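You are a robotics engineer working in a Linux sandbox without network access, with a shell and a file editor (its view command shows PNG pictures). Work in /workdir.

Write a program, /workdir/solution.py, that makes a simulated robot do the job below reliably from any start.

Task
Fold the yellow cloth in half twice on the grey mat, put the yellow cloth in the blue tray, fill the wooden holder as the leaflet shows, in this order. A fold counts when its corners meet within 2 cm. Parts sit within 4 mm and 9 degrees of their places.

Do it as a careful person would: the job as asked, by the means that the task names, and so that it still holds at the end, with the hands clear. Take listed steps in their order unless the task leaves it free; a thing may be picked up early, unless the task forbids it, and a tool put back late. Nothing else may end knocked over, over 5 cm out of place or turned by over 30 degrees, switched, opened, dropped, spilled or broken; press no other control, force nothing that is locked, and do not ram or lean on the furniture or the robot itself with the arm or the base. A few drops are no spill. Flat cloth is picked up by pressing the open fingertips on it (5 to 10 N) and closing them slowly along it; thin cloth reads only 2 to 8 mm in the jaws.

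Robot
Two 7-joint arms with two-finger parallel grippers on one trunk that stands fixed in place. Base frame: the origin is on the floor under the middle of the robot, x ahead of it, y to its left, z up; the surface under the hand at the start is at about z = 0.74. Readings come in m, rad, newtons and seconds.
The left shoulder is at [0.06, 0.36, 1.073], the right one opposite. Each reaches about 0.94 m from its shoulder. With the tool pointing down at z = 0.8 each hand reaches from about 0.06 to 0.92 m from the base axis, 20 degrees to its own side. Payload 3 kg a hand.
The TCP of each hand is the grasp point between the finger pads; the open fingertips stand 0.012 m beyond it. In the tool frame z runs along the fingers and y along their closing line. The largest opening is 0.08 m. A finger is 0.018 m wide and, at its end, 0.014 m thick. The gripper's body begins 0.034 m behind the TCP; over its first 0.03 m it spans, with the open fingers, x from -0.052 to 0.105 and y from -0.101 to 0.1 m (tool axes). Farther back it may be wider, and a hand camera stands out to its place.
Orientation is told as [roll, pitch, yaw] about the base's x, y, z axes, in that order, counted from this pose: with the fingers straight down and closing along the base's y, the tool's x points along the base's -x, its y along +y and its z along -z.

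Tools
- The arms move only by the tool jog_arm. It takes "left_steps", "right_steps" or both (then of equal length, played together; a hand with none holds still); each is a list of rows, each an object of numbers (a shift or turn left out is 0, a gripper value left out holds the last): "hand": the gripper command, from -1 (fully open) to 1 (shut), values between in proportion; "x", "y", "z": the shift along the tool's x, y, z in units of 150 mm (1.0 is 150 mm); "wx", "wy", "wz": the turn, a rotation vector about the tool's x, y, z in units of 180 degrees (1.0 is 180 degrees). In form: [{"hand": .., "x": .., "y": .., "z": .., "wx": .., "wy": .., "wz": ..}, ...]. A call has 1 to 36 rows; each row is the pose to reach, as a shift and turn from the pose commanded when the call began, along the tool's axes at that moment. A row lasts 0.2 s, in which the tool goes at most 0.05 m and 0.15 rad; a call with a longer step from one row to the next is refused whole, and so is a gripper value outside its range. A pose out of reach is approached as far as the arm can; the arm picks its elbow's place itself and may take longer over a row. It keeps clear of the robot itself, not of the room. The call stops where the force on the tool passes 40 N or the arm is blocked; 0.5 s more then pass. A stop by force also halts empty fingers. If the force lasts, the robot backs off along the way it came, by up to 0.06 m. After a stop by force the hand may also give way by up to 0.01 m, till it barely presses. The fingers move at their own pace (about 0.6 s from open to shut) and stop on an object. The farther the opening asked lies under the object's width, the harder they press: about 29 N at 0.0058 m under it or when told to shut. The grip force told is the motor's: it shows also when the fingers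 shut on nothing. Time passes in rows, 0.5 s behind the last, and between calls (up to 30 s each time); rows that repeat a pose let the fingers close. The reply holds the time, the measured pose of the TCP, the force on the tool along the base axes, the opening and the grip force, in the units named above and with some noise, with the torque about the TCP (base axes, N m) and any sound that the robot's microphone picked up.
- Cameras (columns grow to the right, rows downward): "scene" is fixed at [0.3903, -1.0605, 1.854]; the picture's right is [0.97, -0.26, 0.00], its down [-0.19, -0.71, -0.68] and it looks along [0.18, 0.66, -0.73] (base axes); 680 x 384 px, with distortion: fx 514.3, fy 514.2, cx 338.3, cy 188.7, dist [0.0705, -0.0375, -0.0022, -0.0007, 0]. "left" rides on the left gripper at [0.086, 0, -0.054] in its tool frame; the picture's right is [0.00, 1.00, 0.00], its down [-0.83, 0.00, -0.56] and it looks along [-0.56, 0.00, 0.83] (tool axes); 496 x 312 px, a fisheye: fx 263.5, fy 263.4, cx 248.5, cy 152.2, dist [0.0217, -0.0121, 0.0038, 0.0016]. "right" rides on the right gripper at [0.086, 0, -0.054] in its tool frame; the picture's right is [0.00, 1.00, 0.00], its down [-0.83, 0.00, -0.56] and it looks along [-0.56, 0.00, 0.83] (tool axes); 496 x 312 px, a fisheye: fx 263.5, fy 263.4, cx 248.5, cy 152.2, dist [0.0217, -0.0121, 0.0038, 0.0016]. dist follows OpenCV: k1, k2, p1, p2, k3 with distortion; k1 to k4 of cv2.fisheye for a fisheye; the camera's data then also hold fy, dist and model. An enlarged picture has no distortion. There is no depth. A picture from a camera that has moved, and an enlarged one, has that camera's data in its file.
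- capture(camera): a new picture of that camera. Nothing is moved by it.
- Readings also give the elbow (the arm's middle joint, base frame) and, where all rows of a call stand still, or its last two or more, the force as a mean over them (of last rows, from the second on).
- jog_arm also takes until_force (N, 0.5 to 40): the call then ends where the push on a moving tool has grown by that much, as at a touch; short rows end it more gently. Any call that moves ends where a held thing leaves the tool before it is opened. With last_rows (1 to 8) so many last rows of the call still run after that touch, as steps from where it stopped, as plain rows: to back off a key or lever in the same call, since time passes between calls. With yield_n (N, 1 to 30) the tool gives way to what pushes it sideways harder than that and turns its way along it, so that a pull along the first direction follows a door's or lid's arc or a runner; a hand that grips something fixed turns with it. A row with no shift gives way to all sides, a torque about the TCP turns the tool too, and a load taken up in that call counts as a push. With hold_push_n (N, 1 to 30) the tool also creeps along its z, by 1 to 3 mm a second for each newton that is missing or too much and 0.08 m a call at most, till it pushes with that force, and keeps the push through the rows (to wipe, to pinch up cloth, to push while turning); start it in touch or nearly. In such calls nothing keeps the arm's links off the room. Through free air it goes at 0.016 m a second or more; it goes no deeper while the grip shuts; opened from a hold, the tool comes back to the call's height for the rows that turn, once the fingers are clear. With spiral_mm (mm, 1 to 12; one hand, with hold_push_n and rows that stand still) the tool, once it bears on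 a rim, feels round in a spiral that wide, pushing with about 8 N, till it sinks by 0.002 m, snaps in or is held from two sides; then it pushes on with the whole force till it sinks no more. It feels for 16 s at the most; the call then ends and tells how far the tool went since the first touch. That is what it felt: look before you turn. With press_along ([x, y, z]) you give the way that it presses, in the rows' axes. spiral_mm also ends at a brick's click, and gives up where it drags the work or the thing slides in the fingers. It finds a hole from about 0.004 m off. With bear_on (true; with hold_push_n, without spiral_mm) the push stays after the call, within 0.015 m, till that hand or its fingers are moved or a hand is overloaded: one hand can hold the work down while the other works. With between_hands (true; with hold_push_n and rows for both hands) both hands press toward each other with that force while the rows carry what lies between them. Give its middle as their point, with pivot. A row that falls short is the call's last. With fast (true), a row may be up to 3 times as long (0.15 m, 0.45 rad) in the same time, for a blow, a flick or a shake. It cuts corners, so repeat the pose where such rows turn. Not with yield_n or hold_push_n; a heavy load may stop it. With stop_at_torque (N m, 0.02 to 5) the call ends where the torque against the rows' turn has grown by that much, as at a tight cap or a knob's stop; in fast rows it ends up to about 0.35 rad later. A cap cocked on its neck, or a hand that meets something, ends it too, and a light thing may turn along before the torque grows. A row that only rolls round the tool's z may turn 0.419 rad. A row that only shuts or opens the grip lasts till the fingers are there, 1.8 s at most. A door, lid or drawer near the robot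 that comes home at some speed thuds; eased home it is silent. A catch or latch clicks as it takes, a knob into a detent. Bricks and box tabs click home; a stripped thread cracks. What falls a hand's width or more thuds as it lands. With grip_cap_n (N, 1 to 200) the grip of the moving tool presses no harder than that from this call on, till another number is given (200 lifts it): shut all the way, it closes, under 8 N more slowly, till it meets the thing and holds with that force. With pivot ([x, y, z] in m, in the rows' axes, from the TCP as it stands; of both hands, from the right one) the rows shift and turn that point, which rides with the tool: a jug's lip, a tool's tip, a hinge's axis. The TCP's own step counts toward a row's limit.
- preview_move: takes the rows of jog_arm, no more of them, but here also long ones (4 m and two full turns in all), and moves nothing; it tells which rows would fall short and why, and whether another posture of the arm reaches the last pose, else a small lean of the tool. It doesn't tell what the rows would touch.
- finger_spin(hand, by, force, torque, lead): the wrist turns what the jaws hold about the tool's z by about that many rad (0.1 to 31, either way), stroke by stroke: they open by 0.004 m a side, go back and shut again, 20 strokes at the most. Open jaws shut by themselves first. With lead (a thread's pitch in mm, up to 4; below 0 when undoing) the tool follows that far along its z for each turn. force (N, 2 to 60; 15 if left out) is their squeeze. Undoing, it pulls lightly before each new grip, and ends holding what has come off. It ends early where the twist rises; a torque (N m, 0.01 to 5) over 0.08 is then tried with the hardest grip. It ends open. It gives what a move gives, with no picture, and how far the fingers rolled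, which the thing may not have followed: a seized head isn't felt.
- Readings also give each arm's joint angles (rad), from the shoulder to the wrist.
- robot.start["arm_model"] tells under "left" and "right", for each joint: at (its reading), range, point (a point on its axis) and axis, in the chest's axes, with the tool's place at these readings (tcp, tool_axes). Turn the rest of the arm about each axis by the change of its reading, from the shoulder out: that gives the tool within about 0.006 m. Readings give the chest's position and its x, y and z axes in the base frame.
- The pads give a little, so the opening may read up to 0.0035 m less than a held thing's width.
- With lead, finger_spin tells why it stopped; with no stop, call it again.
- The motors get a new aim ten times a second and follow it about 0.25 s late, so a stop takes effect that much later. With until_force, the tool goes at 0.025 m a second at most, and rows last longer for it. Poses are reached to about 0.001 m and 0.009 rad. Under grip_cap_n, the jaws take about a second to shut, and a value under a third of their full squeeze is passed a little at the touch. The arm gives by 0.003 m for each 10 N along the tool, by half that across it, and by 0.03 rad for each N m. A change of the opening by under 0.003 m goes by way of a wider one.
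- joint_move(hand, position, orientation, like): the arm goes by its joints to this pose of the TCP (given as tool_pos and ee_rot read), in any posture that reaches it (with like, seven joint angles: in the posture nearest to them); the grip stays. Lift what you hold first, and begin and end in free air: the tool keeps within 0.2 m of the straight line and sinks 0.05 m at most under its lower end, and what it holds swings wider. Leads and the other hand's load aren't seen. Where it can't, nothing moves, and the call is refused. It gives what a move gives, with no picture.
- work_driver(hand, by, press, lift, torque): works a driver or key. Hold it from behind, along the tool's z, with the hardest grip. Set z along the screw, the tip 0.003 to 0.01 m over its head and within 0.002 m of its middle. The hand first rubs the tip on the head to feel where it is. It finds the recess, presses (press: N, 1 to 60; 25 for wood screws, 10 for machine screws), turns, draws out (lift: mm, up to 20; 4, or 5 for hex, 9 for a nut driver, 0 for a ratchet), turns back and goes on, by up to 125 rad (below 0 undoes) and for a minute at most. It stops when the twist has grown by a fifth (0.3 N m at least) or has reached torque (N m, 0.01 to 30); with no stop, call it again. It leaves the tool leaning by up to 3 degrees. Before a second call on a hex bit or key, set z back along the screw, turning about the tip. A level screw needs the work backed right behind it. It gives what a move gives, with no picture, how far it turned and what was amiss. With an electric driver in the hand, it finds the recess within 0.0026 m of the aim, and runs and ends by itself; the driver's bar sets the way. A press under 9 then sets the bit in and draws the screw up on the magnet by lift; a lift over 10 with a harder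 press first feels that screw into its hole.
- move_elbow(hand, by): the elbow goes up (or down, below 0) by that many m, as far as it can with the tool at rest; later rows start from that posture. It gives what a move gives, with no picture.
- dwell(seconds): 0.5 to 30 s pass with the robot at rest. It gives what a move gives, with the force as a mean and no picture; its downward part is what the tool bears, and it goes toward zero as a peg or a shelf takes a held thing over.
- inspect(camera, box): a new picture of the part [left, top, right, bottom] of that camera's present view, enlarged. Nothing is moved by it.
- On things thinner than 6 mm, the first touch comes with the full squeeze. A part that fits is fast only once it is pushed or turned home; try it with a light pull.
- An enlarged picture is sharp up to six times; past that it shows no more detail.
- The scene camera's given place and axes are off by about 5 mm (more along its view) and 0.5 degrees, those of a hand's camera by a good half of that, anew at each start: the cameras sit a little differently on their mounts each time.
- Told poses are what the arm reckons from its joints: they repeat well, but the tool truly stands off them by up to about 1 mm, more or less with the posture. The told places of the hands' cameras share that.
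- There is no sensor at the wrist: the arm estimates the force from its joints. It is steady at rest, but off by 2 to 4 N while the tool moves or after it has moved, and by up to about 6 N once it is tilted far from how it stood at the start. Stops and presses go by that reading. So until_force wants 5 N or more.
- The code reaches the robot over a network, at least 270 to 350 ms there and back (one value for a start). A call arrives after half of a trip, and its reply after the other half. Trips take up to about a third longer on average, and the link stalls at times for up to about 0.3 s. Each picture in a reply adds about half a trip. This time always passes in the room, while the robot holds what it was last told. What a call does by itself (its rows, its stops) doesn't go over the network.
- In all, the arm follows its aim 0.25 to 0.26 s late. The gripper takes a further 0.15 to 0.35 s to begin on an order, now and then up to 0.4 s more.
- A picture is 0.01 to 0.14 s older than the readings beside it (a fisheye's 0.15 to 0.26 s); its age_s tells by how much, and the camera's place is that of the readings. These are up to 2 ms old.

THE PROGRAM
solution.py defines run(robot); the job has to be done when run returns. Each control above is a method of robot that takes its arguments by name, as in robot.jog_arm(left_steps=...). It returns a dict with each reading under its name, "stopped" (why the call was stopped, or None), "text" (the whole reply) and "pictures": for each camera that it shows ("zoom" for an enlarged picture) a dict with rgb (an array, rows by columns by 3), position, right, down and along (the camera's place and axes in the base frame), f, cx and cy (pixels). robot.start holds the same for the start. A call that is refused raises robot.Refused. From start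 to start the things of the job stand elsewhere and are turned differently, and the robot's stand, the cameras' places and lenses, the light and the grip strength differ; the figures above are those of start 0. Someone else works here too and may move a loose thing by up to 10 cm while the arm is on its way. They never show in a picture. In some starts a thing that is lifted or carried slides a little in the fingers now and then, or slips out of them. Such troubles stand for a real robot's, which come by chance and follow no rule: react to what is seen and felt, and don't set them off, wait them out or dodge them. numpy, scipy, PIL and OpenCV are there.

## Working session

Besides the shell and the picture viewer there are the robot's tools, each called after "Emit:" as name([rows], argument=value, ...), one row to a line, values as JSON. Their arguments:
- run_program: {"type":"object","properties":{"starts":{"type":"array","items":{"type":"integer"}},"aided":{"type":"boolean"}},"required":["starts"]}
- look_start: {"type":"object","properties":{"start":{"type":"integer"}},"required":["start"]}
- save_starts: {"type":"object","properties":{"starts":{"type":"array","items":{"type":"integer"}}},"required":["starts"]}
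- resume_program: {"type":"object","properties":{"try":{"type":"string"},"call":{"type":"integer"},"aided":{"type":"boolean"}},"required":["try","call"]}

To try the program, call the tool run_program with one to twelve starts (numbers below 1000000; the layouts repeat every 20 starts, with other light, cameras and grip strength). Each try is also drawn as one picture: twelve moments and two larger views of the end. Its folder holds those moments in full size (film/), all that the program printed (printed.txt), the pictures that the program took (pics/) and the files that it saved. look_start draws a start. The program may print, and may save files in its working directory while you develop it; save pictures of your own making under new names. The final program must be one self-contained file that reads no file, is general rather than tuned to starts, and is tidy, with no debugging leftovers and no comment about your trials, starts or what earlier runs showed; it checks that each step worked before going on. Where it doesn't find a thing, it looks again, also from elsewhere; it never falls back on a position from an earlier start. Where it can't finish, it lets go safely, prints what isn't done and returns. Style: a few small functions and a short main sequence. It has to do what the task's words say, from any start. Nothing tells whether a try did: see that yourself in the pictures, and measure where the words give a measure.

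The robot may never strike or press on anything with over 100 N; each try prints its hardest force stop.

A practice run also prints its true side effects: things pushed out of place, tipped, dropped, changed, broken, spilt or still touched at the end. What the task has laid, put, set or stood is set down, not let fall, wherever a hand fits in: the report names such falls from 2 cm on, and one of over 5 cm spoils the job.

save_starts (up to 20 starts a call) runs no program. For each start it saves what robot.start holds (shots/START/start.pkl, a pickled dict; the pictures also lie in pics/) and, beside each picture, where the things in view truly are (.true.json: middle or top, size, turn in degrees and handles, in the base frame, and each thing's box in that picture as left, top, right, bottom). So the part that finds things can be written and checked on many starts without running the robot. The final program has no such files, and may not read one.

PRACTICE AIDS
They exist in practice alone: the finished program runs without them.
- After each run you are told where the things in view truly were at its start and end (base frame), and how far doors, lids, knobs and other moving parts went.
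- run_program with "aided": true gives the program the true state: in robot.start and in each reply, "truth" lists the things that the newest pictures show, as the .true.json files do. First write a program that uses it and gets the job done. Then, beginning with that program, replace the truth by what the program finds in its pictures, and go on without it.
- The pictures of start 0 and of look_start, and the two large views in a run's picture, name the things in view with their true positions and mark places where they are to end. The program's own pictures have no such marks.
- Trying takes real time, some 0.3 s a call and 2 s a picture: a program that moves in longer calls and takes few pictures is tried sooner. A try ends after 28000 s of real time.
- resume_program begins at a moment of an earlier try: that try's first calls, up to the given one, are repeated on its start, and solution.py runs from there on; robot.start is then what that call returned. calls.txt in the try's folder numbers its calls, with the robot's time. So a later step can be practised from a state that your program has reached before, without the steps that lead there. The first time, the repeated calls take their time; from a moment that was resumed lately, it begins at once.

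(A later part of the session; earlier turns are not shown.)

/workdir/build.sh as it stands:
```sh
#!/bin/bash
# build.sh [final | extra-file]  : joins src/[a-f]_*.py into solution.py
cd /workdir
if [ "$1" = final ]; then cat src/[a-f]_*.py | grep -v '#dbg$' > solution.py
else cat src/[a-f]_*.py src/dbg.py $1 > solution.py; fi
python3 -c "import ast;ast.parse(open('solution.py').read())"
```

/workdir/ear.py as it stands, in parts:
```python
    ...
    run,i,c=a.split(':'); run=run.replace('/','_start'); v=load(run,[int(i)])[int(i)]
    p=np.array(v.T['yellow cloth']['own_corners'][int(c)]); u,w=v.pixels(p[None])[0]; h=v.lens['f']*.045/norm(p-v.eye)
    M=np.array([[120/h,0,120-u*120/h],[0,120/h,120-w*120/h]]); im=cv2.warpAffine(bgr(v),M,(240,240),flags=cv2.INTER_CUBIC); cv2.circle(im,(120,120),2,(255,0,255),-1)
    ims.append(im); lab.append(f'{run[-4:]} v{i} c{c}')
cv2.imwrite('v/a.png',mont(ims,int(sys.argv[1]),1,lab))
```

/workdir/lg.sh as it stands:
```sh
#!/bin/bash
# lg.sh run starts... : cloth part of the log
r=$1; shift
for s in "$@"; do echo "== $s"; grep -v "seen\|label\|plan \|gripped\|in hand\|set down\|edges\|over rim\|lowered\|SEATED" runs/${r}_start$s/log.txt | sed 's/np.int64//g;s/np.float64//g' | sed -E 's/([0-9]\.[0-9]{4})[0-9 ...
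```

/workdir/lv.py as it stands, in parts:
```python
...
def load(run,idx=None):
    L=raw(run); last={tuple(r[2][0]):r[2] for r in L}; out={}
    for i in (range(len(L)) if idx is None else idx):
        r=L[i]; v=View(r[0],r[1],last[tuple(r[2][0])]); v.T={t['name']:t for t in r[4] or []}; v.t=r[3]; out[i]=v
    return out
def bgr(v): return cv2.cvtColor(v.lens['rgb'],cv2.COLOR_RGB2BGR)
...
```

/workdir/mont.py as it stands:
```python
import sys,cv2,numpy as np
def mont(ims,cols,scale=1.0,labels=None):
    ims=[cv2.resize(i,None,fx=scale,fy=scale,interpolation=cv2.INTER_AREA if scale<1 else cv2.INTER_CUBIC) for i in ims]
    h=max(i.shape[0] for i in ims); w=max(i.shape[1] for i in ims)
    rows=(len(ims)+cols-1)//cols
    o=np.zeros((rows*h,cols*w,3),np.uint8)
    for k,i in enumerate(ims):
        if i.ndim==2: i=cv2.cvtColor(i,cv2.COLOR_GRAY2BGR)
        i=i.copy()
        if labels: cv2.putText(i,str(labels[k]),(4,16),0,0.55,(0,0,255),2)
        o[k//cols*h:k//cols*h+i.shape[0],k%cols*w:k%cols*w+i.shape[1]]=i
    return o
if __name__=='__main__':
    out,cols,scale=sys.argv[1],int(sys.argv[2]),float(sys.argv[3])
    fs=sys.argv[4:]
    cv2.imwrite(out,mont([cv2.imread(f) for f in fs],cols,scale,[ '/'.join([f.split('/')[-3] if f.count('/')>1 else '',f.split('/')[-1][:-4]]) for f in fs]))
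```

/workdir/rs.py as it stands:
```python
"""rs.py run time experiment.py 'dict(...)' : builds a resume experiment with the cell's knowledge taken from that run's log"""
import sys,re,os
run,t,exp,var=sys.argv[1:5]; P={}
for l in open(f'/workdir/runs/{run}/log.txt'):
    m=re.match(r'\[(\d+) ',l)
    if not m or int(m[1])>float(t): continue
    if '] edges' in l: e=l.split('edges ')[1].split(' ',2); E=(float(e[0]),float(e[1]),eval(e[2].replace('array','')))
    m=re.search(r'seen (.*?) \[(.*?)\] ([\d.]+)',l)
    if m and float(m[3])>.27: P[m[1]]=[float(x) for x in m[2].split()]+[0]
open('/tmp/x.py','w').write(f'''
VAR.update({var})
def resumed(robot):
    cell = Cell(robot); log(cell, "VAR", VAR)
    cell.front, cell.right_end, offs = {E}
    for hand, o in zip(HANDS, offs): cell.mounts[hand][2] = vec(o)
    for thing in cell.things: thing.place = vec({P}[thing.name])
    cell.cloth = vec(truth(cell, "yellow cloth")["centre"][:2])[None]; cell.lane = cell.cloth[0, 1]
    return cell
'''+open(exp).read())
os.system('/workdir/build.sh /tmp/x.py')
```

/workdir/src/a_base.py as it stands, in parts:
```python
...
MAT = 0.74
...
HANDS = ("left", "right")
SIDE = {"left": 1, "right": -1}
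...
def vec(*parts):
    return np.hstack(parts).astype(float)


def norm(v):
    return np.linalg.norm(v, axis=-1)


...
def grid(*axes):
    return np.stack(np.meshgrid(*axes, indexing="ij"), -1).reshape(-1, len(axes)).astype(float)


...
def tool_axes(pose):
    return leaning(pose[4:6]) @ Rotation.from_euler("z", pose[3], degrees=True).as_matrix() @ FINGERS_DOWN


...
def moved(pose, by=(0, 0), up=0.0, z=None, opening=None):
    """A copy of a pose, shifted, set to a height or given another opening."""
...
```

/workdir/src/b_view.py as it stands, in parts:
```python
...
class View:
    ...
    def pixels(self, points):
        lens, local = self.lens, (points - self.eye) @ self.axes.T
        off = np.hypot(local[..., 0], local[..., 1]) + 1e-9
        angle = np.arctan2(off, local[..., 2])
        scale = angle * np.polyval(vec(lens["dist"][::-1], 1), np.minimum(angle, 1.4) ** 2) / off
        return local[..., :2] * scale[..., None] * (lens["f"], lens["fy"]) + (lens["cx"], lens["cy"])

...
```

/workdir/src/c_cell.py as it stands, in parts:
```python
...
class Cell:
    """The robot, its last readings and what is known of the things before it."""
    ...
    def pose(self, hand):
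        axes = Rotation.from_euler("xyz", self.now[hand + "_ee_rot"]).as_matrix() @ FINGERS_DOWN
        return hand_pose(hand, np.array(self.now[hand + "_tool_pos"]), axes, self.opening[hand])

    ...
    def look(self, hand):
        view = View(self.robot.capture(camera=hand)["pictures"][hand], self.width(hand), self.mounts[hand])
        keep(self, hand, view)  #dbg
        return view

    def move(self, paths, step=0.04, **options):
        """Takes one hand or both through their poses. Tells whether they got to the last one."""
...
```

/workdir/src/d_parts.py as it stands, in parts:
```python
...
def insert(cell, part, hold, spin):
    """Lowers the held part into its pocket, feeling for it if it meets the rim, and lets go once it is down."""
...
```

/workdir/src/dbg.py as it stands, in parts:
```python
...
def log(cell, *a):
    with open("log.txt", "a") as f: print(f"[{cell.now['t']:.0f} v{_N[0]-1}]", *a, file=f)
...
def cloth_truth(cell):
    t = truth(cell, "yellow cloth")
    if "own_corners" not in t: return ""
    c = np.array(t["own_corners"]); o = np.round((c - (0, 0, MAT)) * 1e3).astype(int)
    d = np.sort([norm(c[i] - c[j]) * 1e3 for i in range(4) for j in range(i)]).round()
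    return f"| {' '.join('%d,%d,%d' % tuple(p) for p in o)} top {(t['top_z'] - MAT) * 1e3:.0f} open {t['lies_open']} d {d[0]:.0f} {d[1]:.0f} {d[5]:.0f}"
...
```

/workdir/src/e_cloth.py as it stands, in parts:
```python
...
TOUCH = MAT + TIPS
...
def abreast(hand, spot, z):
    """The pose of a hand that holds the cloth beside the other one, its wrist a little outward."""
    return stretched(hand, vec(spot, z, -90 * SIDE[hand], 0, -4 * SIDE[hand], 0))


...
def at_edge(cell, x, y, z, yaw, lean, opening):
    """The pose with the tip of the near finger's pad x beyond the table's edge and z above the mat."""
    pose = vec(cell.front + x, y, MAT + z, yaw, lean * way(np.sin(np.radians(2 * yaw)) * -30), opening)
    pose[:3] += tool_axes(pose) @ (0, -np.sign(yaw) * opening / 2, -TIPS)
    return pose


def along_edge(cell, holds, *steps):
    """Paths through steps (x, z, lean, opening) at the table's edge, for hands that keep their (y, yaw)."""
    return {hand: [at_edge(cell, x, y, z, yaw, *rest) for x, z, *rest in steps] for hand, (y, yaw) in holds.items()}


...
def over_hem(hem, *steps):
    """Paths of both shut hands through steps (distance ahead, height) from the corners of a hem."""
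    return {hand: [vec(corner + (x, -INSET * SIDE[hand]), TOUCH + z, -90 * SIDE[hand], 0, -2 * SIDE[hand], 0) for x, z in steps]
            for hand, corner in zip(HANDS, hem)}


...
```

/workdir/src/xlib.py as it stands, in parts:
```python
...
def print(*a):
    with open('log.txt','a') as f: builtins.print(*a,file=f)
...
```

View /workdir/v/a.png

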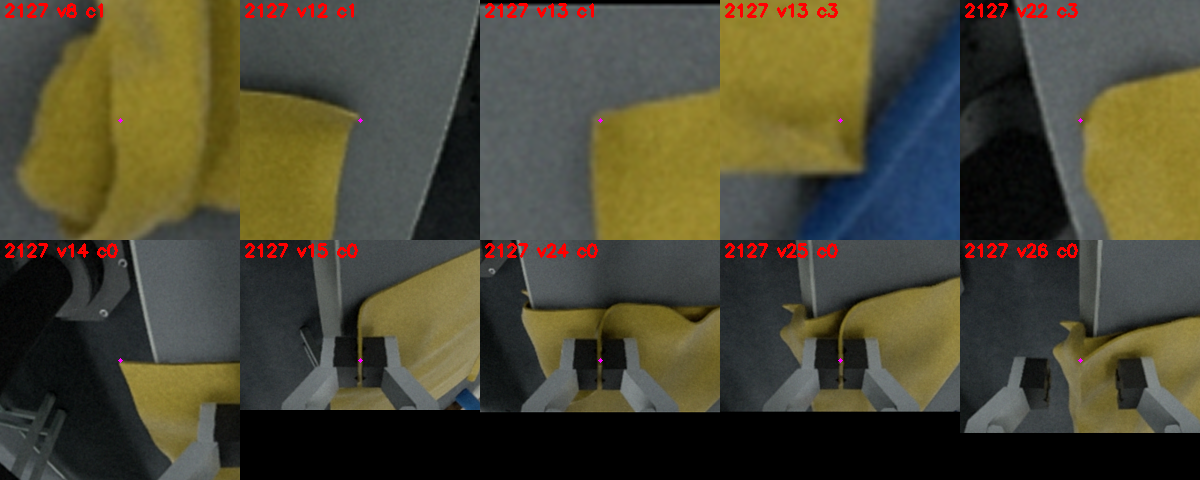

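```bash
cd /workdir; W=125 ./lg.sh 031 2120 2123 2125 | grep -v "touch\|LAG\|joints\|UNW\|drawn"; cat > tv.py <<'E'
"""tv.py cols half run/start:idx,... : rectified top views with the true corners numbered"""
from lv import *
ims=[];lab=[]; h=float(sys.argv[2]); N=260
for a in sys.argv[3:]:
    run,idx=a.split(':'); run=run.replace('/','_start')
    for i,v in load(run,[int(k) for k in idx.split(',')]).items():
        t=v.T.get('yellow cloth'); m=np.array(t['centre']); s=np.linspace(h,-h,N)
        P=v.pixels(grid(m[0]+s,m[1]+s,[MAT+.002]).reshape(N,N,3)).astype(np.float32); im=cv2.convertScaleAbs(cv2.remap(bgr(v),P,None,1),alpha=1.3)
        for k,p in enumerate(v.pixels(np.array(t['own_corners']))):
            r,c=np.unravel_index(norm(P-p).argmin(),(N,N)); cv2.circle(im,(int(c),int(r)),2,(255,0,255),-1); cv2.putText(im,str(k),(int(c)+3,int(r)),0,.4,(255,0,255))
        ims.append(im); lab.append(f'{run[-4:]} v{i}')
cv2.imwrite('v/a.png',mont(ims,int(sys.argv[1]),1,lab))
E
python3 tv.py 5 .18 031/2136:11,13,14,15,22 031/2123:21,32 031/2125:17,26,31
```

```text
== 2120
[1 v-1] VAR {'more': 0.009, 'wipe': 0.0, 'off': 0.01, 'pat': 0.015}
[21 v6] LOOK [0.185 0.225] 0.0235 | 652,120,1 682,60,1 520,56,1 588,225,3 top 48 open 0.27 d 67 123 190
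[84 v13] LOOK [0.184 0.225] 0.0235 | 652,120,1 682,60,1 520,56,1 588,225,3 top 48 open 0.27 d 67 123 190
[92 v13] edge felt 0.4296
[99 v14] LOOK [0.184 0.225] 0.0235 | 652,120,1 682,60,1 520,56,1 588,225,3 top 48 open 0.27 d 67 123 190
[114 v15] PINCH left 0.0034 | 652,120,1 682,60,1 520,56,1 567,205,1 top 48 open 0.25 d 67 120 185
[128 v17] SHORT [[-0.007, 0.036, -0.058, 0.093, 0.047, 0.155]]
[128 v17] TROUBLE a hand did not get to where it was sent
== 2123
[1 v-1] VAR {'more': 0.009, 'wipe': 0.0, 'off': 0.01, 'pat': 0.015}
[30 v10] LOOK [0.222 0.189] 0.027 | 718,45,1 781,16,1 678,-82,1 595,93,2 top 61 open 0.31 d 69 132 201
[55 v12] STOP stopped in row 9 (right hand): the held thing left the tool; the commanded pose is now the measured one
[55 v12] TROUBLE the cleaner bottle slipped
[128 v20] LOOK [0.221 0.189] 0.0269 | 718,45,1 781,16,1 678,-82,1 595,93,2 top 61 open 0.31 d 69 132 201
[136 v20] edge felt 0.5301
[143 v21] LOOK [0.222 0.19 ] 0.027 | 718,45,1 781,16,1 678,-82,1 595,93,2 top 61 open 0.31 d 69 132 201
[158 v22] PINCH left 0.003 | 718,44,1 781,16,1 678,-82,1 623,67,26 top 61 open 0.29 d 69 101 168
[175 v23] PINCH right 0.0026 | 708,42,1 787,23,1 684,-44,17 596,90,29 top 57 open 0.32 d 81 91 204
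[181 v23] span 0.2174 | 627,220,77 708,-6,90 649,-8,348 649,211,354 top 363 open 0.08 d 219 240 355
[203 v31] released | 570,231,1 634,-24,9 851,-14,1 815,214,9 top 24 open 0.75 d 217 231 373
[208 v32] LOOK [0.264 0.291] 0.0646 | 570,231,1 634,-24,9 851,-14,1 815,214,9 top 24 open 0.75 d 217 231 373
[223 v33] PINCH left 0.0023 | 595,201,21 633,-23,9 851,-14,1 811,215,9 top 30 open 0.73 d 217 218 335
[240 v34] PINCH right 0.0032 | 578,199,23 630,15,34 851,-14,1 788,226,9 top 34 open 0.7 d 192 212 347
[245 v34] span 0.2002 | 650,195,349 649,-12,363 642,-28,183 655,129,92 top 363 open 0.16 d 181 182 306
[269 v40] released | 802,189,10 827,-8,34 711,3,4 578,116,8 top 34 open 0.4 d 120 175 279
[274 v41] LOOK [0.263 0.231] 0.0361 | 802,189,10 827,-8,34 711,3,4 578,116,8 top 34 open 0.4 d 120 175 279
[289 v42] PINCH left 0.0026 | 801,189,10 826,-7,34 712,3,4 612,101,28 top 34 open 0.39 d 118 142 240
[300 v43] SHORT [[0.002, 0.001, -0.018, 0.074, 0.071, -0.159]]
[300 v43] TROUBLE a hand did not get to where it was sent
== 2125
[1 v-1] VAR {'more': 0.009, 'wipe': 0.0, 'off': 0.025, 'pat': 0.015}
[22 v6] LOOK [0.218 0.196] 0.0266 | 713,115,5 777,83,1 685,-24,1 592,135,2 top 58 open 0.3 d 72 123 192
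[115 v16] LOOK [0.217 0.196] 0.0264 | 713,115,5 777,83,1 685,-24,1 592,135,2 top 58 open 0.3 d 72 123 192
[124 v16] edge felt 0.4796
[131 v17] LOOK [0.218 0.196] 0.0265 | 713,115,5 777,83,1 685,-24,1 592,135,2 top 58 open 0.3 d 72 123 192
[146 v18] PINCH left 0.003 | 713,113,5 777,83,1 685,-24,1 623,112,22 top 57 open 0.28 d 71 92 158
[162 v19] PINCH right 0.0022 | 709,113,1 777,87,1 699,10,41 596,127,25 top 59 open 0.3 d 73 111 187
[168 v19] span 0.1936 | 595,118,83 658,-80,94 600,-109,371 600,89,352 top 374 open 0.07 d 199 208 367
[192 v25] released | 508,122,1 567,-84,2 799,-123,4 788,88,13 top 28 open 0.77 d 211 214 380
[197 v26] LOOK [0.26 0.31] 0.0676 | 508,122,1 567,-84,2 800,-115,2 788,88,13 top 25 open 0.78 d 204 214 376
[212 v27] PINCH left 0.0018 | 534,92,22 567,-83,1 799,-115,1 786,90,13 top 22 open 0.76 d 179 206 337
[226 v28] PINCH right 0.0029 | 508,96,25 568,-84,5 798,-112,1 772,99,13 top 42 open 0.74 d 191 213 358
[231 v28] span 0.1796 | 599,80,352 584,-87,299 583,-168,82 608,37,85 top 369 open 0.09 d 176 207 367
[247 v30] released | 795,86,2 732,-84,7 519,-163,8 508,42,8 top 22 open 0.79 d 181 205 372
[252 v31] LOOK [0.309 0.254] 0.0685 | 795,86,2 732,-84,7 519,-163,8 508,42,8 top 22 open 0.79 d 181 205 372
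[268 v32] PINCH left 0.0026 | 792,87,1 730,-83,7 518,-162,8 540,22,28 top 31 open 0.76 d 181 186 370
[282 v33] PINCH right 0.0086 | 746,112,1 711,-67,7 532,-153,39 509,11,31 top 41 open 0.74 d 166 182 343
[287 v33] span 0.196 | 586,135,95 650,-118,92 607,-90,364 600,92,357 top 369 open 0.13 d 182 261 351
[307 v35] released | 526,120,2 586,-81,1 823,-103,9 770,99,10 top 33 open 0.72 d 209 210 371
[312 v36] LOOK [0.258 0.308] 0.0632 | 526,120,2 586,-81,1 823,-103,8 770,99,11 top 33 open 0.72 d 209 210 371
[327 v37] PINCH left 0.0026 | 550,88,33 586,-81,1 821,-102,6 767,100,10 top 33 open 0.68 d 176 209 332
[341 v38] PINCH right 0.0026 | 525,93,37 592,-80,2 814,-93,1 742,113,10 top 45 open 0.67 d 189 218 346
[347 v38] STOP stopped in row 7 (left hand): the held thing left the tool; the commanded pose is now the measured one
[347 v38] TROUBLE the cloth is not in the fingers
```

View /workdir/v/a.png

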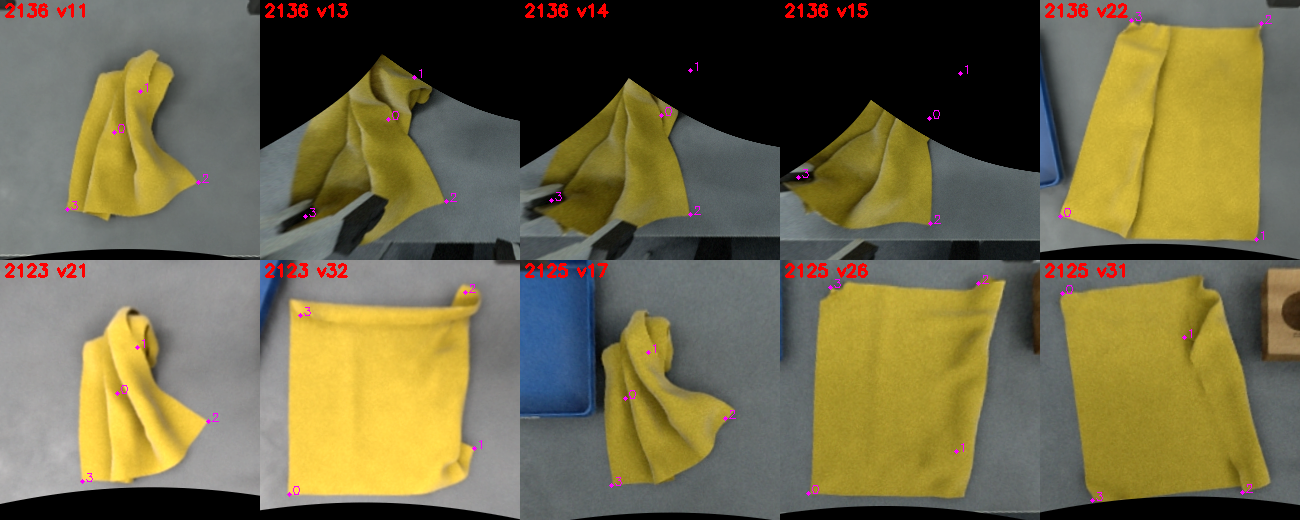

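```bash
cd /workdir
cat > x6.py <<'E'

def run(robot):
    cell = Cell(robot)
    def J(label):
        log(cell, label.ljust(8), *[np.round(cell.now[h + "_joint angles"], 1).tolist() + [round(cell.now[h + "_elbow"][1], 2)] for h in HANDS])
    for front, lane in ((.38, .1), (.48, .14), (.58, .0)):
        cell.front, cell.lane = front, lane
        holds = {h: (lane + SIDE[h] * .134, -90 * SIDE[h]) for h in HANDS}
        up = lambda paths: {h: [moved(p, up=.17) for p in path] for h, path in paths.items()}
        cell.move({h: [abreast(h, (front + .05, holds[h][0]), 1.02)] for h in HANDS}); J("start")
        for h in HANDS:
            j = cell.now[h + "_joint angles"]; s = SIDE[h]
            cell.now = robot.joint_move(hand=h, position=cell.now[h + "_tool_pos"], orientation=cell.now[h + "_ee_rot"], like=[.7 * s, .6, -1.0 * s, j[3], .6 * s, *j[5:]])
        J("elbow")
        cell.move(along_edge(cell, holds, (-.05, .15, 30, .07), (-.04, -.019, 30, .07))); J("scoop")
        cell.move(along_edge(cell, holds, *[(-.04, -.019, 30, .07)] * 20)); J("wait")
        cell.move(along_edge(cell, holds, (-.04, -.019, 40, .07))); J("40")
        cell.move(along_edge(cell, holds, (-.04, .26, 12, .07))); J("up")
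        cell.move({h: [abreast(h, (front + .15, holds[h][0]), 1.08), abreast(h, (front - .025, holds[h][0]), 1.08)] for h in HANDS}); J("hang")
        cell.move({h: [abreast(h, (front + .15, holds[h][0]), .95)] for h in HANDS}); J("drawn")
E
./build.sh x6.py
```

```text
(no output)
```

Emit:
run_program(starts=[2002], aided=true)

```text
start 2002: the program ran to its end; ended at 84 s after 31 calls; force stops 0; side effects: none; picture: runs/032_start2002/film.png
truly, at the start (base frame, m): yellow cloth middle [0.775, 0.117, 0.758], its own corners [[0.789, 0.141, 0.745], [0.832, 0.084, 0.741], [0.676, 0.083, 0.741], [0.699, 0.249, 0.742]], 34% lying open; grey mat top [0.93, 0.095, 0.74], turned -90.0 degrees; cloth tray top [0.784, 0.411, 0.744], turned -67.0 degrees; finger cot jar middle [0.678, -0.414, 0.769], turned 155.0 degrees; cleaner bottle middle [0.667, -0.159, 0.79], turned 149.0 degrees; oil bottle middle [0.81, -0.374, 0.787], turned -108.0 degrees; dusting brush middle [0.653, -0.237, 0.787], turned -105.0 degrees; deburring stone middle [0.745, -0.16, 0.777], turned -38.0 degrees
truly, at the end (base frame, m): yellow cloth middle [0.775, 0.117, 0.758], its own corners [[0.789, 0.141, 0.745], [0.832, 0.084, 0.741], [0.676, 0.083, 0.741], [0.699, 0.249, 0.742]], 34% lying open; grey mat top [0.93, 0.095, 0.74], turned -90.0 degrees; cloth tray top [0.784, 0.411, 0.744], turned -67.0 degrees; finger cot jar middle [0.678, -0.414, 0.769], turned 155.0 degrees; cleaner bottle middle [0.667, -0.159, 0.79], turned 149.0 degrees; oil bottle middle [0.81, -0.374, 0.787], turned -108.0 degrees; dusting brush middle [0.653, -0.237, 0.787], turned -105.0 degrees; deburring stone middle [0.745, -0.16, 0.777], turned -38.0 degrees; wooden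 holder middle [0.855, -0.235, 0.754], turned -90.0 degrees; blue tray middle [0.784, 0.411, 0.754], turned -67.0 degrees; leaflet middle [1.071, -0.171, 0.873], turned -76.0 degrees
```

```bash
cd /workdir; W=220 ./lg.sh 032 2002
```

```text
== 2002
[6 v-1] start    [0.4, -0.4, -0.1, 2.7, 0.0, 0.9, -1.3, 0.39] [0.4, -0.1, 0.3, 2.4, 0.1, 0.9, -0.9, -0.32]
[8 v-1] elbow    [0.4, -0.4, -0.1, 2.7, 0.1, 0.9, -1.3, 0.39] [0.1, -0.2, 0.6, 2.4, 0.2, 0.9, -1.0, -0.31]
[12 v-1] LAG [[-0.006, 0.0, -0.191, 0.154, 6.283, 0.771], [0.01, 0.0, -0.168, -0.007, -0.08, -0.244]] ["left hand out of reach, approached as far as the arm can: row 5 (row 5: the arm would meet the robot's body; short b
[13 v-1] SHORT [[-0.006, 0.0, -0.191, 0.154, 6.283, 0.771], [0.01, -0.0, -0.168, -0.007, -0.08, -0.244]]
[13 v-1] scoop    [0.9, -0.6, -0.7, 3.0, -1.2, 0.5, -0.3, 0.49] [-0.4, -0.4, 1.3, 2.8, -0.5, 0.2, -0.1, -0.25]
[19 v-1] wait     [0.7, 0.3, -0.2, 2.7, -2.7, 0.4, 1.7, 0.26] [-1.3, -0.8, 2.2, 2.6, -0.4, -0.3, 0.1, -0.09]
[20 v-1] 40       [0.8, 0.3, -0.2, 2.8, -2.6, 0.6, 1.6, 0.25] [-1.0, -1.0, 2.2, 2.7, -0.3, -0.3, 0.2, -0.07]
[24 v-1] up       [1.0, -0.8, -0.6, 2.9, -0.7, 0.9, -0.6, 0.55] [0.1, -0.4, 0.7, 2.6, 0.1, 0.7, -0.8, -0.31]
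[28 v-1] hang     [1.1, -0.9, -0.6, 2.7, -0.5, 1.2, -0.8, 0.57] [0.1, -0.4, 0.6, 2.4, 0.4, 1.1, -1.0, -0.32]
[31 v-1] drawn    [1.7, -0.1, -1.5, 2.4, -0.1, 0.7, -1.3, 0.38] [-0.0, 0.2, 0.6, 2.2, -0.1, 0.8, -0.9, -0.31]
[32 v-1] start    [1.3, -0.4, -1.1, 2.4, -0.3, 0.9, -1.2, 0.46] [0.0, 0.2, 0.7, 2.0, -0.1, 0.9, -0.9, -0.31]
[36 v-1] elbow    [0.5, -0.2, -0.3, 2.4, 0.0, 0.9, -1.4, 0.37] [-0.5, 0.4, 1.2, 2.0, -0.4, 1.0, -0.6, -0.36]
[41 v-1] scoop    [2.1, -0.9, -2.2, 2.6, -2.4, 0.7, 0.4, 0.56] [0.1, 0.7, 0.6, 2.2, -1.9, 0.7, 0.7, -0.29]
[46 v-1] wait     [2.1, -0.9, -2.2, 2.6, -2.4, 0.7, 0.4, 0.56] [0.1, 0.7, 0.6, 2.2, -1.9, 0.7, 0.7, -0.29]
[48 v-1] 40       [2.0, -0.9, -2.1, 2.7, -2.7, 0.9, 0.5, 0.58] [0.1, 0.7, 0.6, 2.2, -2.0, 0.8, 0.9, -0.27]
[51 v-1] up       [1.3, -0.8, -1.0, 2.6, -0.9, 1.0, -0.7, 0.56] [-0.6, 0.0, 1.3, 2.2, -0.2, 0.8, -0.6, -0.31]
[54 v-1] hang     [1.3, -0.8, -1.0, 2.5, -0.6, 1.3, -0.8, 0.57] [-1.1, 0.2, 1.8, 2.1, -0.2, 1.0, -0.7, -0.37]
[57 v-1] drawn    [2.1, -0.7, -1.9, 2.1, -0.7, 1.0, -1.0, 0.51] [-0.2, 0.7, 0.9, 1.7, -0.6, 1.0, -0.7, -0.34]
[60 v-1] start    [2.4, -0.6, -1.8, 1.9, -0.6, 1.1, -0.8, 0.44] [-0.6, 0.4, 1.1, 1.9, -0.4, 1.0, -1.0, -0.4]
[65 v-1] elbow    [0.8, 0.3, -0.5, 1.9, 0.2, 1.0, -1.3, 0.28] [-0.6, 0.5, 1.1, 1.9, -0.4, 1.0, -0.9, -0.41]
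[68 v-1] scoop    [1.1, 0.8, -0.7, 2.3, -0.6, -0.4, -0.3, 0.13] [-0.2, 0.7, 0.6, 2.2, -2.0, 0.5, 0.5, -0.38]
[73 v-1] wait     [1.1, 0.8, -0.7, 2.3, -0.6, -0.4, -0.3, 0.13] [-0.2, 0.7, 0.6, 2.2, -2.0, 0.5, 0.5, -0.38]
[74 v-1] 40       [1.4, 1.0, -0.9, 2.4, -0.3, -0.6, -0.3, 0.08] [-0.2, 0.7, 0.6, 2.2, -2.3, 0.7, 0.8, -0.37]
[77 v-1] up       [0.6, 0.0, -0.2, 2.3, -0.1, 0.7, -1.0, 0.32] [-0.9, 0.0, 1.3, 2.3, -0.2, 0.7, -1.0, -0.33]
[81 v-1] hang     [0.6, -0.0, -0.2, 2.1, 0.1, 1.1, -1.2, 0.33] [-1.0, -0.2, 1.4, 2.1, 0.3, 1.1, -1.3, -0.29]
[84 v-1] drawn    [0.5, 0.6, -0.2, 1.5, 0.2, 1.0, -1.4, 0.26] [-0.3, 0.8, 0.9, 1.5, -0.6, 1.1, -0.9, -0.39]
```

```bash
cd /workdir; W=150 ./lg.sh 019 2027 | head -20; grep -n "LAG\|SHORT" runs/031_start2139/log.txt | cut -c1-420 | tail -2; W=130 ./lg.sh 023 2087 | grep -v "touch\|LAG" | sed -n 8,22p; sed -n 64,76p runs/023_start2087/calls.txt | cut -c1-100
```

```text
== 2027
[136 v-1] VAR {'lean': 16, 'inset2': 0.04, 'reach2': 0.03, 'high': 0.12, 'crease': 1, 'over': 0.025, 'tilt': 55, 'preview': 1}
[136 v-1] preview 0.36 -0.1 45.0 left hand would fall short: row 2 (row 2: the arm would meet the robot's body; short by 0.006 m and 0.0 rad; another 
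[136 v-1] preview 0.36 -0.1 60.0 left hand would fall short: row 2 (row 2: the arm would meet the robot's body; short by 0.041 m and 0.0 rad; another 
[136 v-1] preview 0.36 -0.1 75.0 left hand would fall short: row 2 (row 2: the arm would meet the robot's body; short by 0.015 m and 0.0 rad; another 
[136 v-1] preview 0.36 0.1 45.0 left hand would fall short: row 2 (row 2: the arm would meet the robot's body; short by 0.006 m and 0.0 rad; another p
[136 v-1] preview 0.36 0.1 60.0 left hand would fall short: row 2 (row 2: the arm would meet the robot's body; short by 0.041 m and 0.0 rad; another p
[136 v-1] preview 0.36 0.1 75.0 left hand would fall short: row 2 (row 2: the arm would meet the robot's body; short by 0.015 m and 0.0 rad; another p
[136 v-1] preview 0.42 -0.1 45.0 every row is in reach
[136 v-1] preview 0.42 -0.1 60.0 every row is in reach
[136 v-1] preview 0.42 -0.1 75.0 every row is in reach
[136 v-1] preview 0.42 0.1 45.0 every row is in reach
[136 v-1] preview 0.42 0.1 60.0 every row is in reach
[136 v-1] preview 0.42 0.1 75.0 every row is in reach
[136 v-1] preview 0.57 -0.1 45.0 every row is in reach
[136 v-1] preview 0.57 -0.1 60.0 every row is in reach
[136 v-1] preview 0.57 -0.1 75.0 every row is in reach
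[136 v-1] preview 0.57 0.1 45.0 every row is in reach
[136 v-1] preview 0.57 0.1 60.0 every row is in reach
[136 v-1] preview 0.57 0.1 75.0 every row is in reach
33:[155 v23] LAG [[-0.001, 0.001, -0.052, -0.179, 0.32, 0.207], [-0.0, -0.001, -0.037, -0.043, -0.31, 0.098]] ['left hand out of reach, approached as far as the arm can: row 8 (row 8: joint 6 at its end (1 is at the shoulder); short by 0.016 m and 0.0 rad)'] {'left': array([  0.4795,   0.2641,   0.7489, -90.    ,  30.    ,   0.    ,   0.07  ]), 'right': array([ 0.4795, -0.0039,  0.7489, 90.    , 30.    , -0.    ,  0.
34:[156 v23] SHORT [[-0.001, 0.001, -0.052, -0.049, 0.321, 0.214], [0.0, -0.0, -0.036, 0.057, -0.195, 0.21]]
[70 v11] drawn -0.0210 | 563,290,1 572,4,12 716,4,163 716,272,163 top 177 open 0.56 d 209 224 363
[82 v11] released | 578,289,1 591,0,12 865,2,16 856,275,21 top 21 open 0.97 d 273 274 406
[87 v13] LOOK [0.3   0.297] 0.0856 | 578,289,1 591,0,12 865,2,16 856,275,21 top 21 open 0.97 d 273 274 406
[92 v14] edge off -0.0020 0.0010
[101 v14] PINCH left 0.0025 | 606,287,15 590,3,12 865,2,16 854,276,21 top 35 open 0.94 d 248 274 385
[104 v15] edge off -0.0058 0.0021
[112 v15] PINCH right 0.0028 | 605,287,16 616,2,18 865,2,16 854,276,21 top 35 open 0.92 d 249 249 386
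[124 v17] drawn 0.0100 | 715,286,156 716,-2,159 545,-5,1 555,278,9 top 172 open 0.59 d 217 233 371
[126 v19] drawn 0.0100 | 714,287,165 715,-2,166 545,-5,1 555,278,9 top 181 open 0.59 d 223 237 375
[129 v21] drawn -0.0035 | 714,286,175 716,-3,176 558,-7,1 566,277,9 top 191 open 0.55 d 223 236 375
[129 v21] hem [ 0.568   0.2795  0.559  -0.0055]
[129 v21] hem [ 0.5588  0.2868  0.5565 -0.0059]
[134 v21] laid | 584,286,8 584,-3,9 558,-7,1 567,277,9 top 23 open 0.5 d 19 27 294
[138 v22] released | 573,286,8 568,-1,3 556,-7,1 567,277,9 top 22 open 0.5 d 11 14 294
[144 v23] pinned [(0.7556), (0.7554)] [-0.9, 2.1]
64 128.7 s jog_arm
65 129.1 s capture
66 129.6 s capture
67 134.4 s jog_arm
68 134.8 s capture
69 138.3 s jog_arm
70 138.6 s capture
71 141.3 s jog_arm
72 143.9 s jog_arm
73 147.3 s jog_arm
74 148.8 s jog_arm
75 149.1 s capture
76 154.4 s jog_arm
```

```bash
cd /workdir; cat > x7.py <<'E'

def run(robot):
    cell = resumed(robot); cell.front += .004
    hem = np.array([[.558, .287], [.557, -.006]])
    def say(*a): cell.look("left"); log(cell, *a, cloth_truth(cell))
    say("start")
    for at, by, push in ((.035, -.012, 3), (.035, -.012, 7), (.1, .03, 5), (.06, -.012, 10)):
        cell.move(over_hem(hem, (at, .035), (at, .035), (at, .01)), .015)
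        cell.move(over_hem(hem, (at, -0.006)), 0.002, until_force=5); say("touch", [cell.pose(h)[2] for h in HANDS])
        cell.move({hand: [cell.pose(hand)] * 3 + [moved(cell.pose(hand), (by, 0))] * 2 for hand in HANDS}, 0.004, hold_push_n=push)
        hem = hem + (by, 0)
        cell.move(over_hem(hem, (at, .035)), .01); say("drag", at, by, push)
    P = lambda x, z: {h: [vec(hem[0, 0] + x, .14 + SIDE[h] * .11, TOUCH + z, -90 * SIDE[h], 0, -4 * SIDE[h], 0)] for h in HANDS}
    cell.move(P(.175, .035)); cell.move(P(.175, .0015), .01); cell.move(P(.135, .0015), .004); say("pushed")
    cell.move(P(.15, .0015), .004); cell.move(P(.15, .05)); say("free")
E
python3 rs.py 023_start2087 139 x7.py 'dict()'
```

```text
(no output)
```

Emit:
resume_program(try="023_start2087", call=70, aided=true)

```text
start 2087: the program ran to its end; ended at 193 s after 37 calls; force stops 0; side effects: none; picture: runs/033_start2087/film.png
truly, at the start (base frame, m): yellow cloth middle [0.714, 0.106, 0.758], its own corners [[0.72, 0.129, 0.743], [0.766, 0.077, 0.741], [0.625, 0.044, 0.741], [0.611, 0.206, 0.742]], 29% lying open; grey mat top [0.88, 0.045, 0.74], turned -90.0 degrees; cloth tray top [0.828, 0.415, 0.744], turned -122.0 degrees; finger cot jar middle [0.589, -0.444, 0.769], turned 74.0 degrees; cleaner bottle middle [0.813, -0.14, 0.79], turned 68.0 degrees; oil bottle middle [0.731, -0.443, 0.787], turned 56.0 degrees; dusting brush middle [0.674, -0.264, 0.787], turned -123.0 degrees; deburring stone middle [0.719, -0.153, 0.777], turned -35.0 degrees; blue tray middle [0.828, 0.415, 0.754], turned -122.0 degrees; wooden holder middle [0.805, -0.285, 0.754], turned -90.0 degrees
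truly, at the end (base frame, m): yellow cloth middle [0.617, 0.139, 0.743], its own corners [[0.544, 0.284, 0.746], [0.555, 0.006, 0.743], [0.548, -0.008, 0.741], [0.551, 0.283, 0.745]], 51% lying open; grey mat top [0.88, 0.045, 0.74], turned -90.0 degrees; finger cot jar middle [0.589, -0.444, 0.769], turned 74.0 degrees; cleaner bottle middle [0.813, -0.14, 0.79], turned 68.0 degrees; oil bottle middle [0.731, -0.443, 0.787], turned 56.0 degrees; dusting brush middle [0.674, -0.264, 0.787], turned -123.0 degrees; deburring stone middle [0.719, -0.153, 0.777], turned -35.0 degrees; blue tray middle [0.835, 0.419, 0.754], turned -119.0 degrees; wooden holder middle [0.805, -0.285, 0.754], turned -90.0 degrees; leaflet middle [1.049, -0.161, 0.873], turned -88.0 degrees
```

```bash
cd /workdir; W=220 ./lg.sh 033 2087
```

```text
== 2087
[140 v-1] VAR {}
[140 v0] start | 573,286,8 568,-1,3 556,-7,1 567,277,9 top 22 open 0.5 d 11 14 294
[146 v1] touch [(0.7555), (0.7555)] | 555,283,5 564,8,3 556,-7,1 559,283,2 top 15 open 0.51 d 5 17 290
[151 v2] drag 0.035 -0.012 3 | 542,283,6 551,8,3 542,-5,1 549,283,5 top 16 open 0.49 d 7 16 288
[155 v3] touch [(0.7553), (0.7555)] | 542,284,3 551,9,2 542,-5,1 548,283,1 top 15 open 0.49 d 6 17 289
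[160 v3] LAG [[0.003, -0.0, 0.005, 0.242, 0.066, 0.062], [0.001, 0.001, 0.003, 0.16, -0.005, 0.224]] [] {'left': array([  0.569,   0.275,   0.787, -90.   ,   0.   ,  -2.   ,   0.   ]), 'right': array([ 0.568,  0.006,  0.
[161 v4] drag 0.035 -0.012 7 | 531,283,6 540,10,3 531,-4,1 539,283,5 top 16 open 0.49 d 8 17 287
[166 v5] touch [(0.7554), (0.7558)] | 531,283,6 540,10,3 531,-4,1 539,283,5 top 16 open 0.49 d 8 17 287
[172 v6] drag 0.1 0.03 5 | 561,288,6 568,6,3 560,-8,1 568,287,5 top 15 open 0.51 d 7 16 296
[176 v7] touch [(0.7557), (0.7558)] | 561,288,6 568,5,3 560,-8,1 568,287,5 top 15 open 0.51 d 7 15 296
[181 v7] LAG [[0.003, 0.0, 0.006, 0.018, 0.402, -0.109], [0.003, 0.001, 0.006, 0.389, -0.014, -0.005]] [] {'left': array([  0.612,   0.275,   0.787, -90.   ,   0.   ,  -2.   ,   0.   ]), 'right': array([ 0.611,  0.006,  
[182 v8] drag 0.06 -0.012 10 | 550,286,6 557,7,3 550,-7,1 557,285,5 top 15 open 0.5 d 7 16 293
[189 v9] pushed | 544,284,6 555,6,3 548,-8,1 551,283,5 top 26 open 0.48 d 7 16 292
[192 v10] free | 544,284,6 555,6,3 548,-8,1 551,283,5 top 15 open 0.51 d 7 16 292
```

```bash
cd /workdir
cat > ik.py <<'E'
from lv import *
from scipy.optimize import least_squares
M=pickle.load(open(sorted(glob.glob('shots/*/start.pkl'))[0],'rb'))['arm_model']
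def fk(hand,q):
    m=M[hand]; J=m['joints'] if 'joints' in m else m
    R=np.eye(3); t=np.zeros(3); el=None
    for i,(j,a) in enumerate(zip(J,q)):
        if i==3: el=R@np.array(j['point'])+t
        r=Rotation.from_rotvec(np.array(j['axis'])*(a-j['at'])).as_matrix(); p=np.array(j['point']); t=t+R@(p-r@p); R=R@r
    return R@np.array(m['tcp'])+t+(0,0,1.073),R@np.array(m['tool_axes']).T,el+(0,0,1.073)
def ik(hand,pose,q3,q0):
    f=lambda q:(lambda p,R,e:vec(p-pose[:3],.3*Rotation.from_matrix(R.T@tool_axes(pose)).as_rotvec()))(*fk(hand,np.insert(q,2,q3)))
    r=least_squares(f,np.delete(q0,2)); return np.insert(r.x,2,q3)
if __name__=='__main__':
    print(M['left'].keys(), [j['range'] for j in M['left']['joints']])
    class C: pass
    for front in (.38,.43,.48,.53,.58):
        C.front=front
        for y in (.13,.28):
            print(front,y,[ik('left',at_edge(C,-.025,y,-.02,-90,lean,.07),q3,[0,.5,0,2.3,0,-.3,-1.5])[[1,3,4,5]].round(2).tolist() for lean,q3 in ((30,0),(18,0),(18,-.6),(10,0))])
E
python3 ik.py
```

```text
Traceback (most recent call last):
  File "/workdir/ik.py", line 15, in <module>
    print(M['left'].keys(), [j['range'] for j in M['left']['joints']])
                                                 ~~~~~~~~~^^^^^^^^^^
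KeyError: 'joints'
```

```bash
cd /workdir; python3 -c "
import pickle,glob
M=pickle.load(open(sorted(glob.glob('shots/*/start.pkl'))[0],'rb'))['arm_model']; print(str(M['left'])[:1100])"
```

```text
{'at': [-0.15324, -0.12287, 0.73793, 2.23891, 0.09687, 0.99606, 0.52691], 'range': [[-2.86234, 2.86234], [-1.72788, 1.72788], [-2.86234, 2.86234], [0.10472, 3.03687], [-2.86234, 2.86234], [-0.57596, 3.12414], [-3.64774, 2.07694]], 'point': [[0.06, 0.36, 0.0], [0.06, 0.36, 0.0], [0.0217, 0.3541, 0.3136], [0.0901, 0.3085, 0.3211], [0.4031, 0.1169, 0.1812], [0.4031, 0.1169, 0.1812], [0.4791, 0.0726, 0.0742]], 'axis': [[0.0, 0.0, -1.0], [-0.1526, 0.9883, 0.0], [0.1211, 0.0187, -0.9925], [0.5469, 0.8331, 0.0824], [-0.7252, 0.4223, 0.5438], [0.5039, 0.8638, 0.0012], [-0.0005, -0.0011, 1.0]], 'slides': [False, False, False, False, False, False, False], 'tcp': [0.4792, 0.0727, -0.0258], 'tool_axes': [[-1.0, 0.0013, -0.0005], [0.0013, 1.0, 0.0011], [0.0005, 0.0011, -1.0]]}
```

```bash
cd /workdir; sed -i "s/J=m\['joints'\] if 'joints' in m else m/J=[dict(at=a,point=p,axis=x) for a,p,x in zip(m['at'],m['point'],m['axis'])]/; /print(M\['left'\].keys/d" ik.py; python3 ik.py
```

```text
0.38 0.13 [[0.64, 2.73, 0.71, -0.68], [0.54, 2.7, 0.69, -0.38], [0.59, 2.75, -0.28, -0.35], [0.53, 2.54, 1.34, -0.14]]
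0.38 0.28 [[0.7, 2.94, 0.23, -1.01], [0.53, 2.93, 0.18, -0.62], [0.63, 2.91, -0.36, -0.65], [0.46, 2.89, 0.14, -0.38]]
0.43 0.13 [[0.65, 2.63, 0.7, -0.62], [0.57, 2.57, 0.81, -0.31], [0.61, 2.62, -0.49, -0.29], [0.55, 2.51, 0.95, -0.13]]
0.43 0.28 [[0.66, 2.84, 0.22, -0.87], [0.53, 2.81, 0.19, -0.5], [0.62, 2.78, -0.47, -0.53], [0.47, 2.76, 0.18, -0.26]]
0.48 0.13 [[0.67, 2.51, 0.72, -0.55], [0.64, 2.29, 1.48, -0.22], [0.66, 2.35, -1.25, -0.21], [0.59, 2.44, 0.72, -0.1]]
0.48 0.28 [[0.64, 2.72, 0.21, -0.74], [0.54, 2.67, 0.22, -0.39], [0.64, 2.62, -0.67, -0.43], [0.51, 2.61, 0.3, -0.16]]
0.53 0.13 [[0.7, 2.37, 0.77, -0.47], [0.68, 2.23, 1.3, -0.2], [0.81, 2.2, 1.5, 0.18], [0.61, 2.28, -0.62, 0.11]]
0.53 0.28 [[0.65, 2.59, 0.22, -0.63], [0.58, 2.53, 0.28, -0.28], [0.68, 2.41, -1.04, -0.36], [0.56, 2.46, 0.49, -0.07]]
0.58 0.13 [[0.75, 2.21, 0.9, -0.39], [0.72, 2.17, 1.02, -0.17], [0.86, 2.09, 1.33, 0.22], [0.67, 2.15, -0.39, 0.17]]
0.58 0.28 [[0.68, 2.45, 0.24, -0.52], [0.63, 2.36, 0.47, -0.17], [0.8, 2.05, -1.73, -0.37], [0.61, 2.3, -0.34, 0.05]]
```

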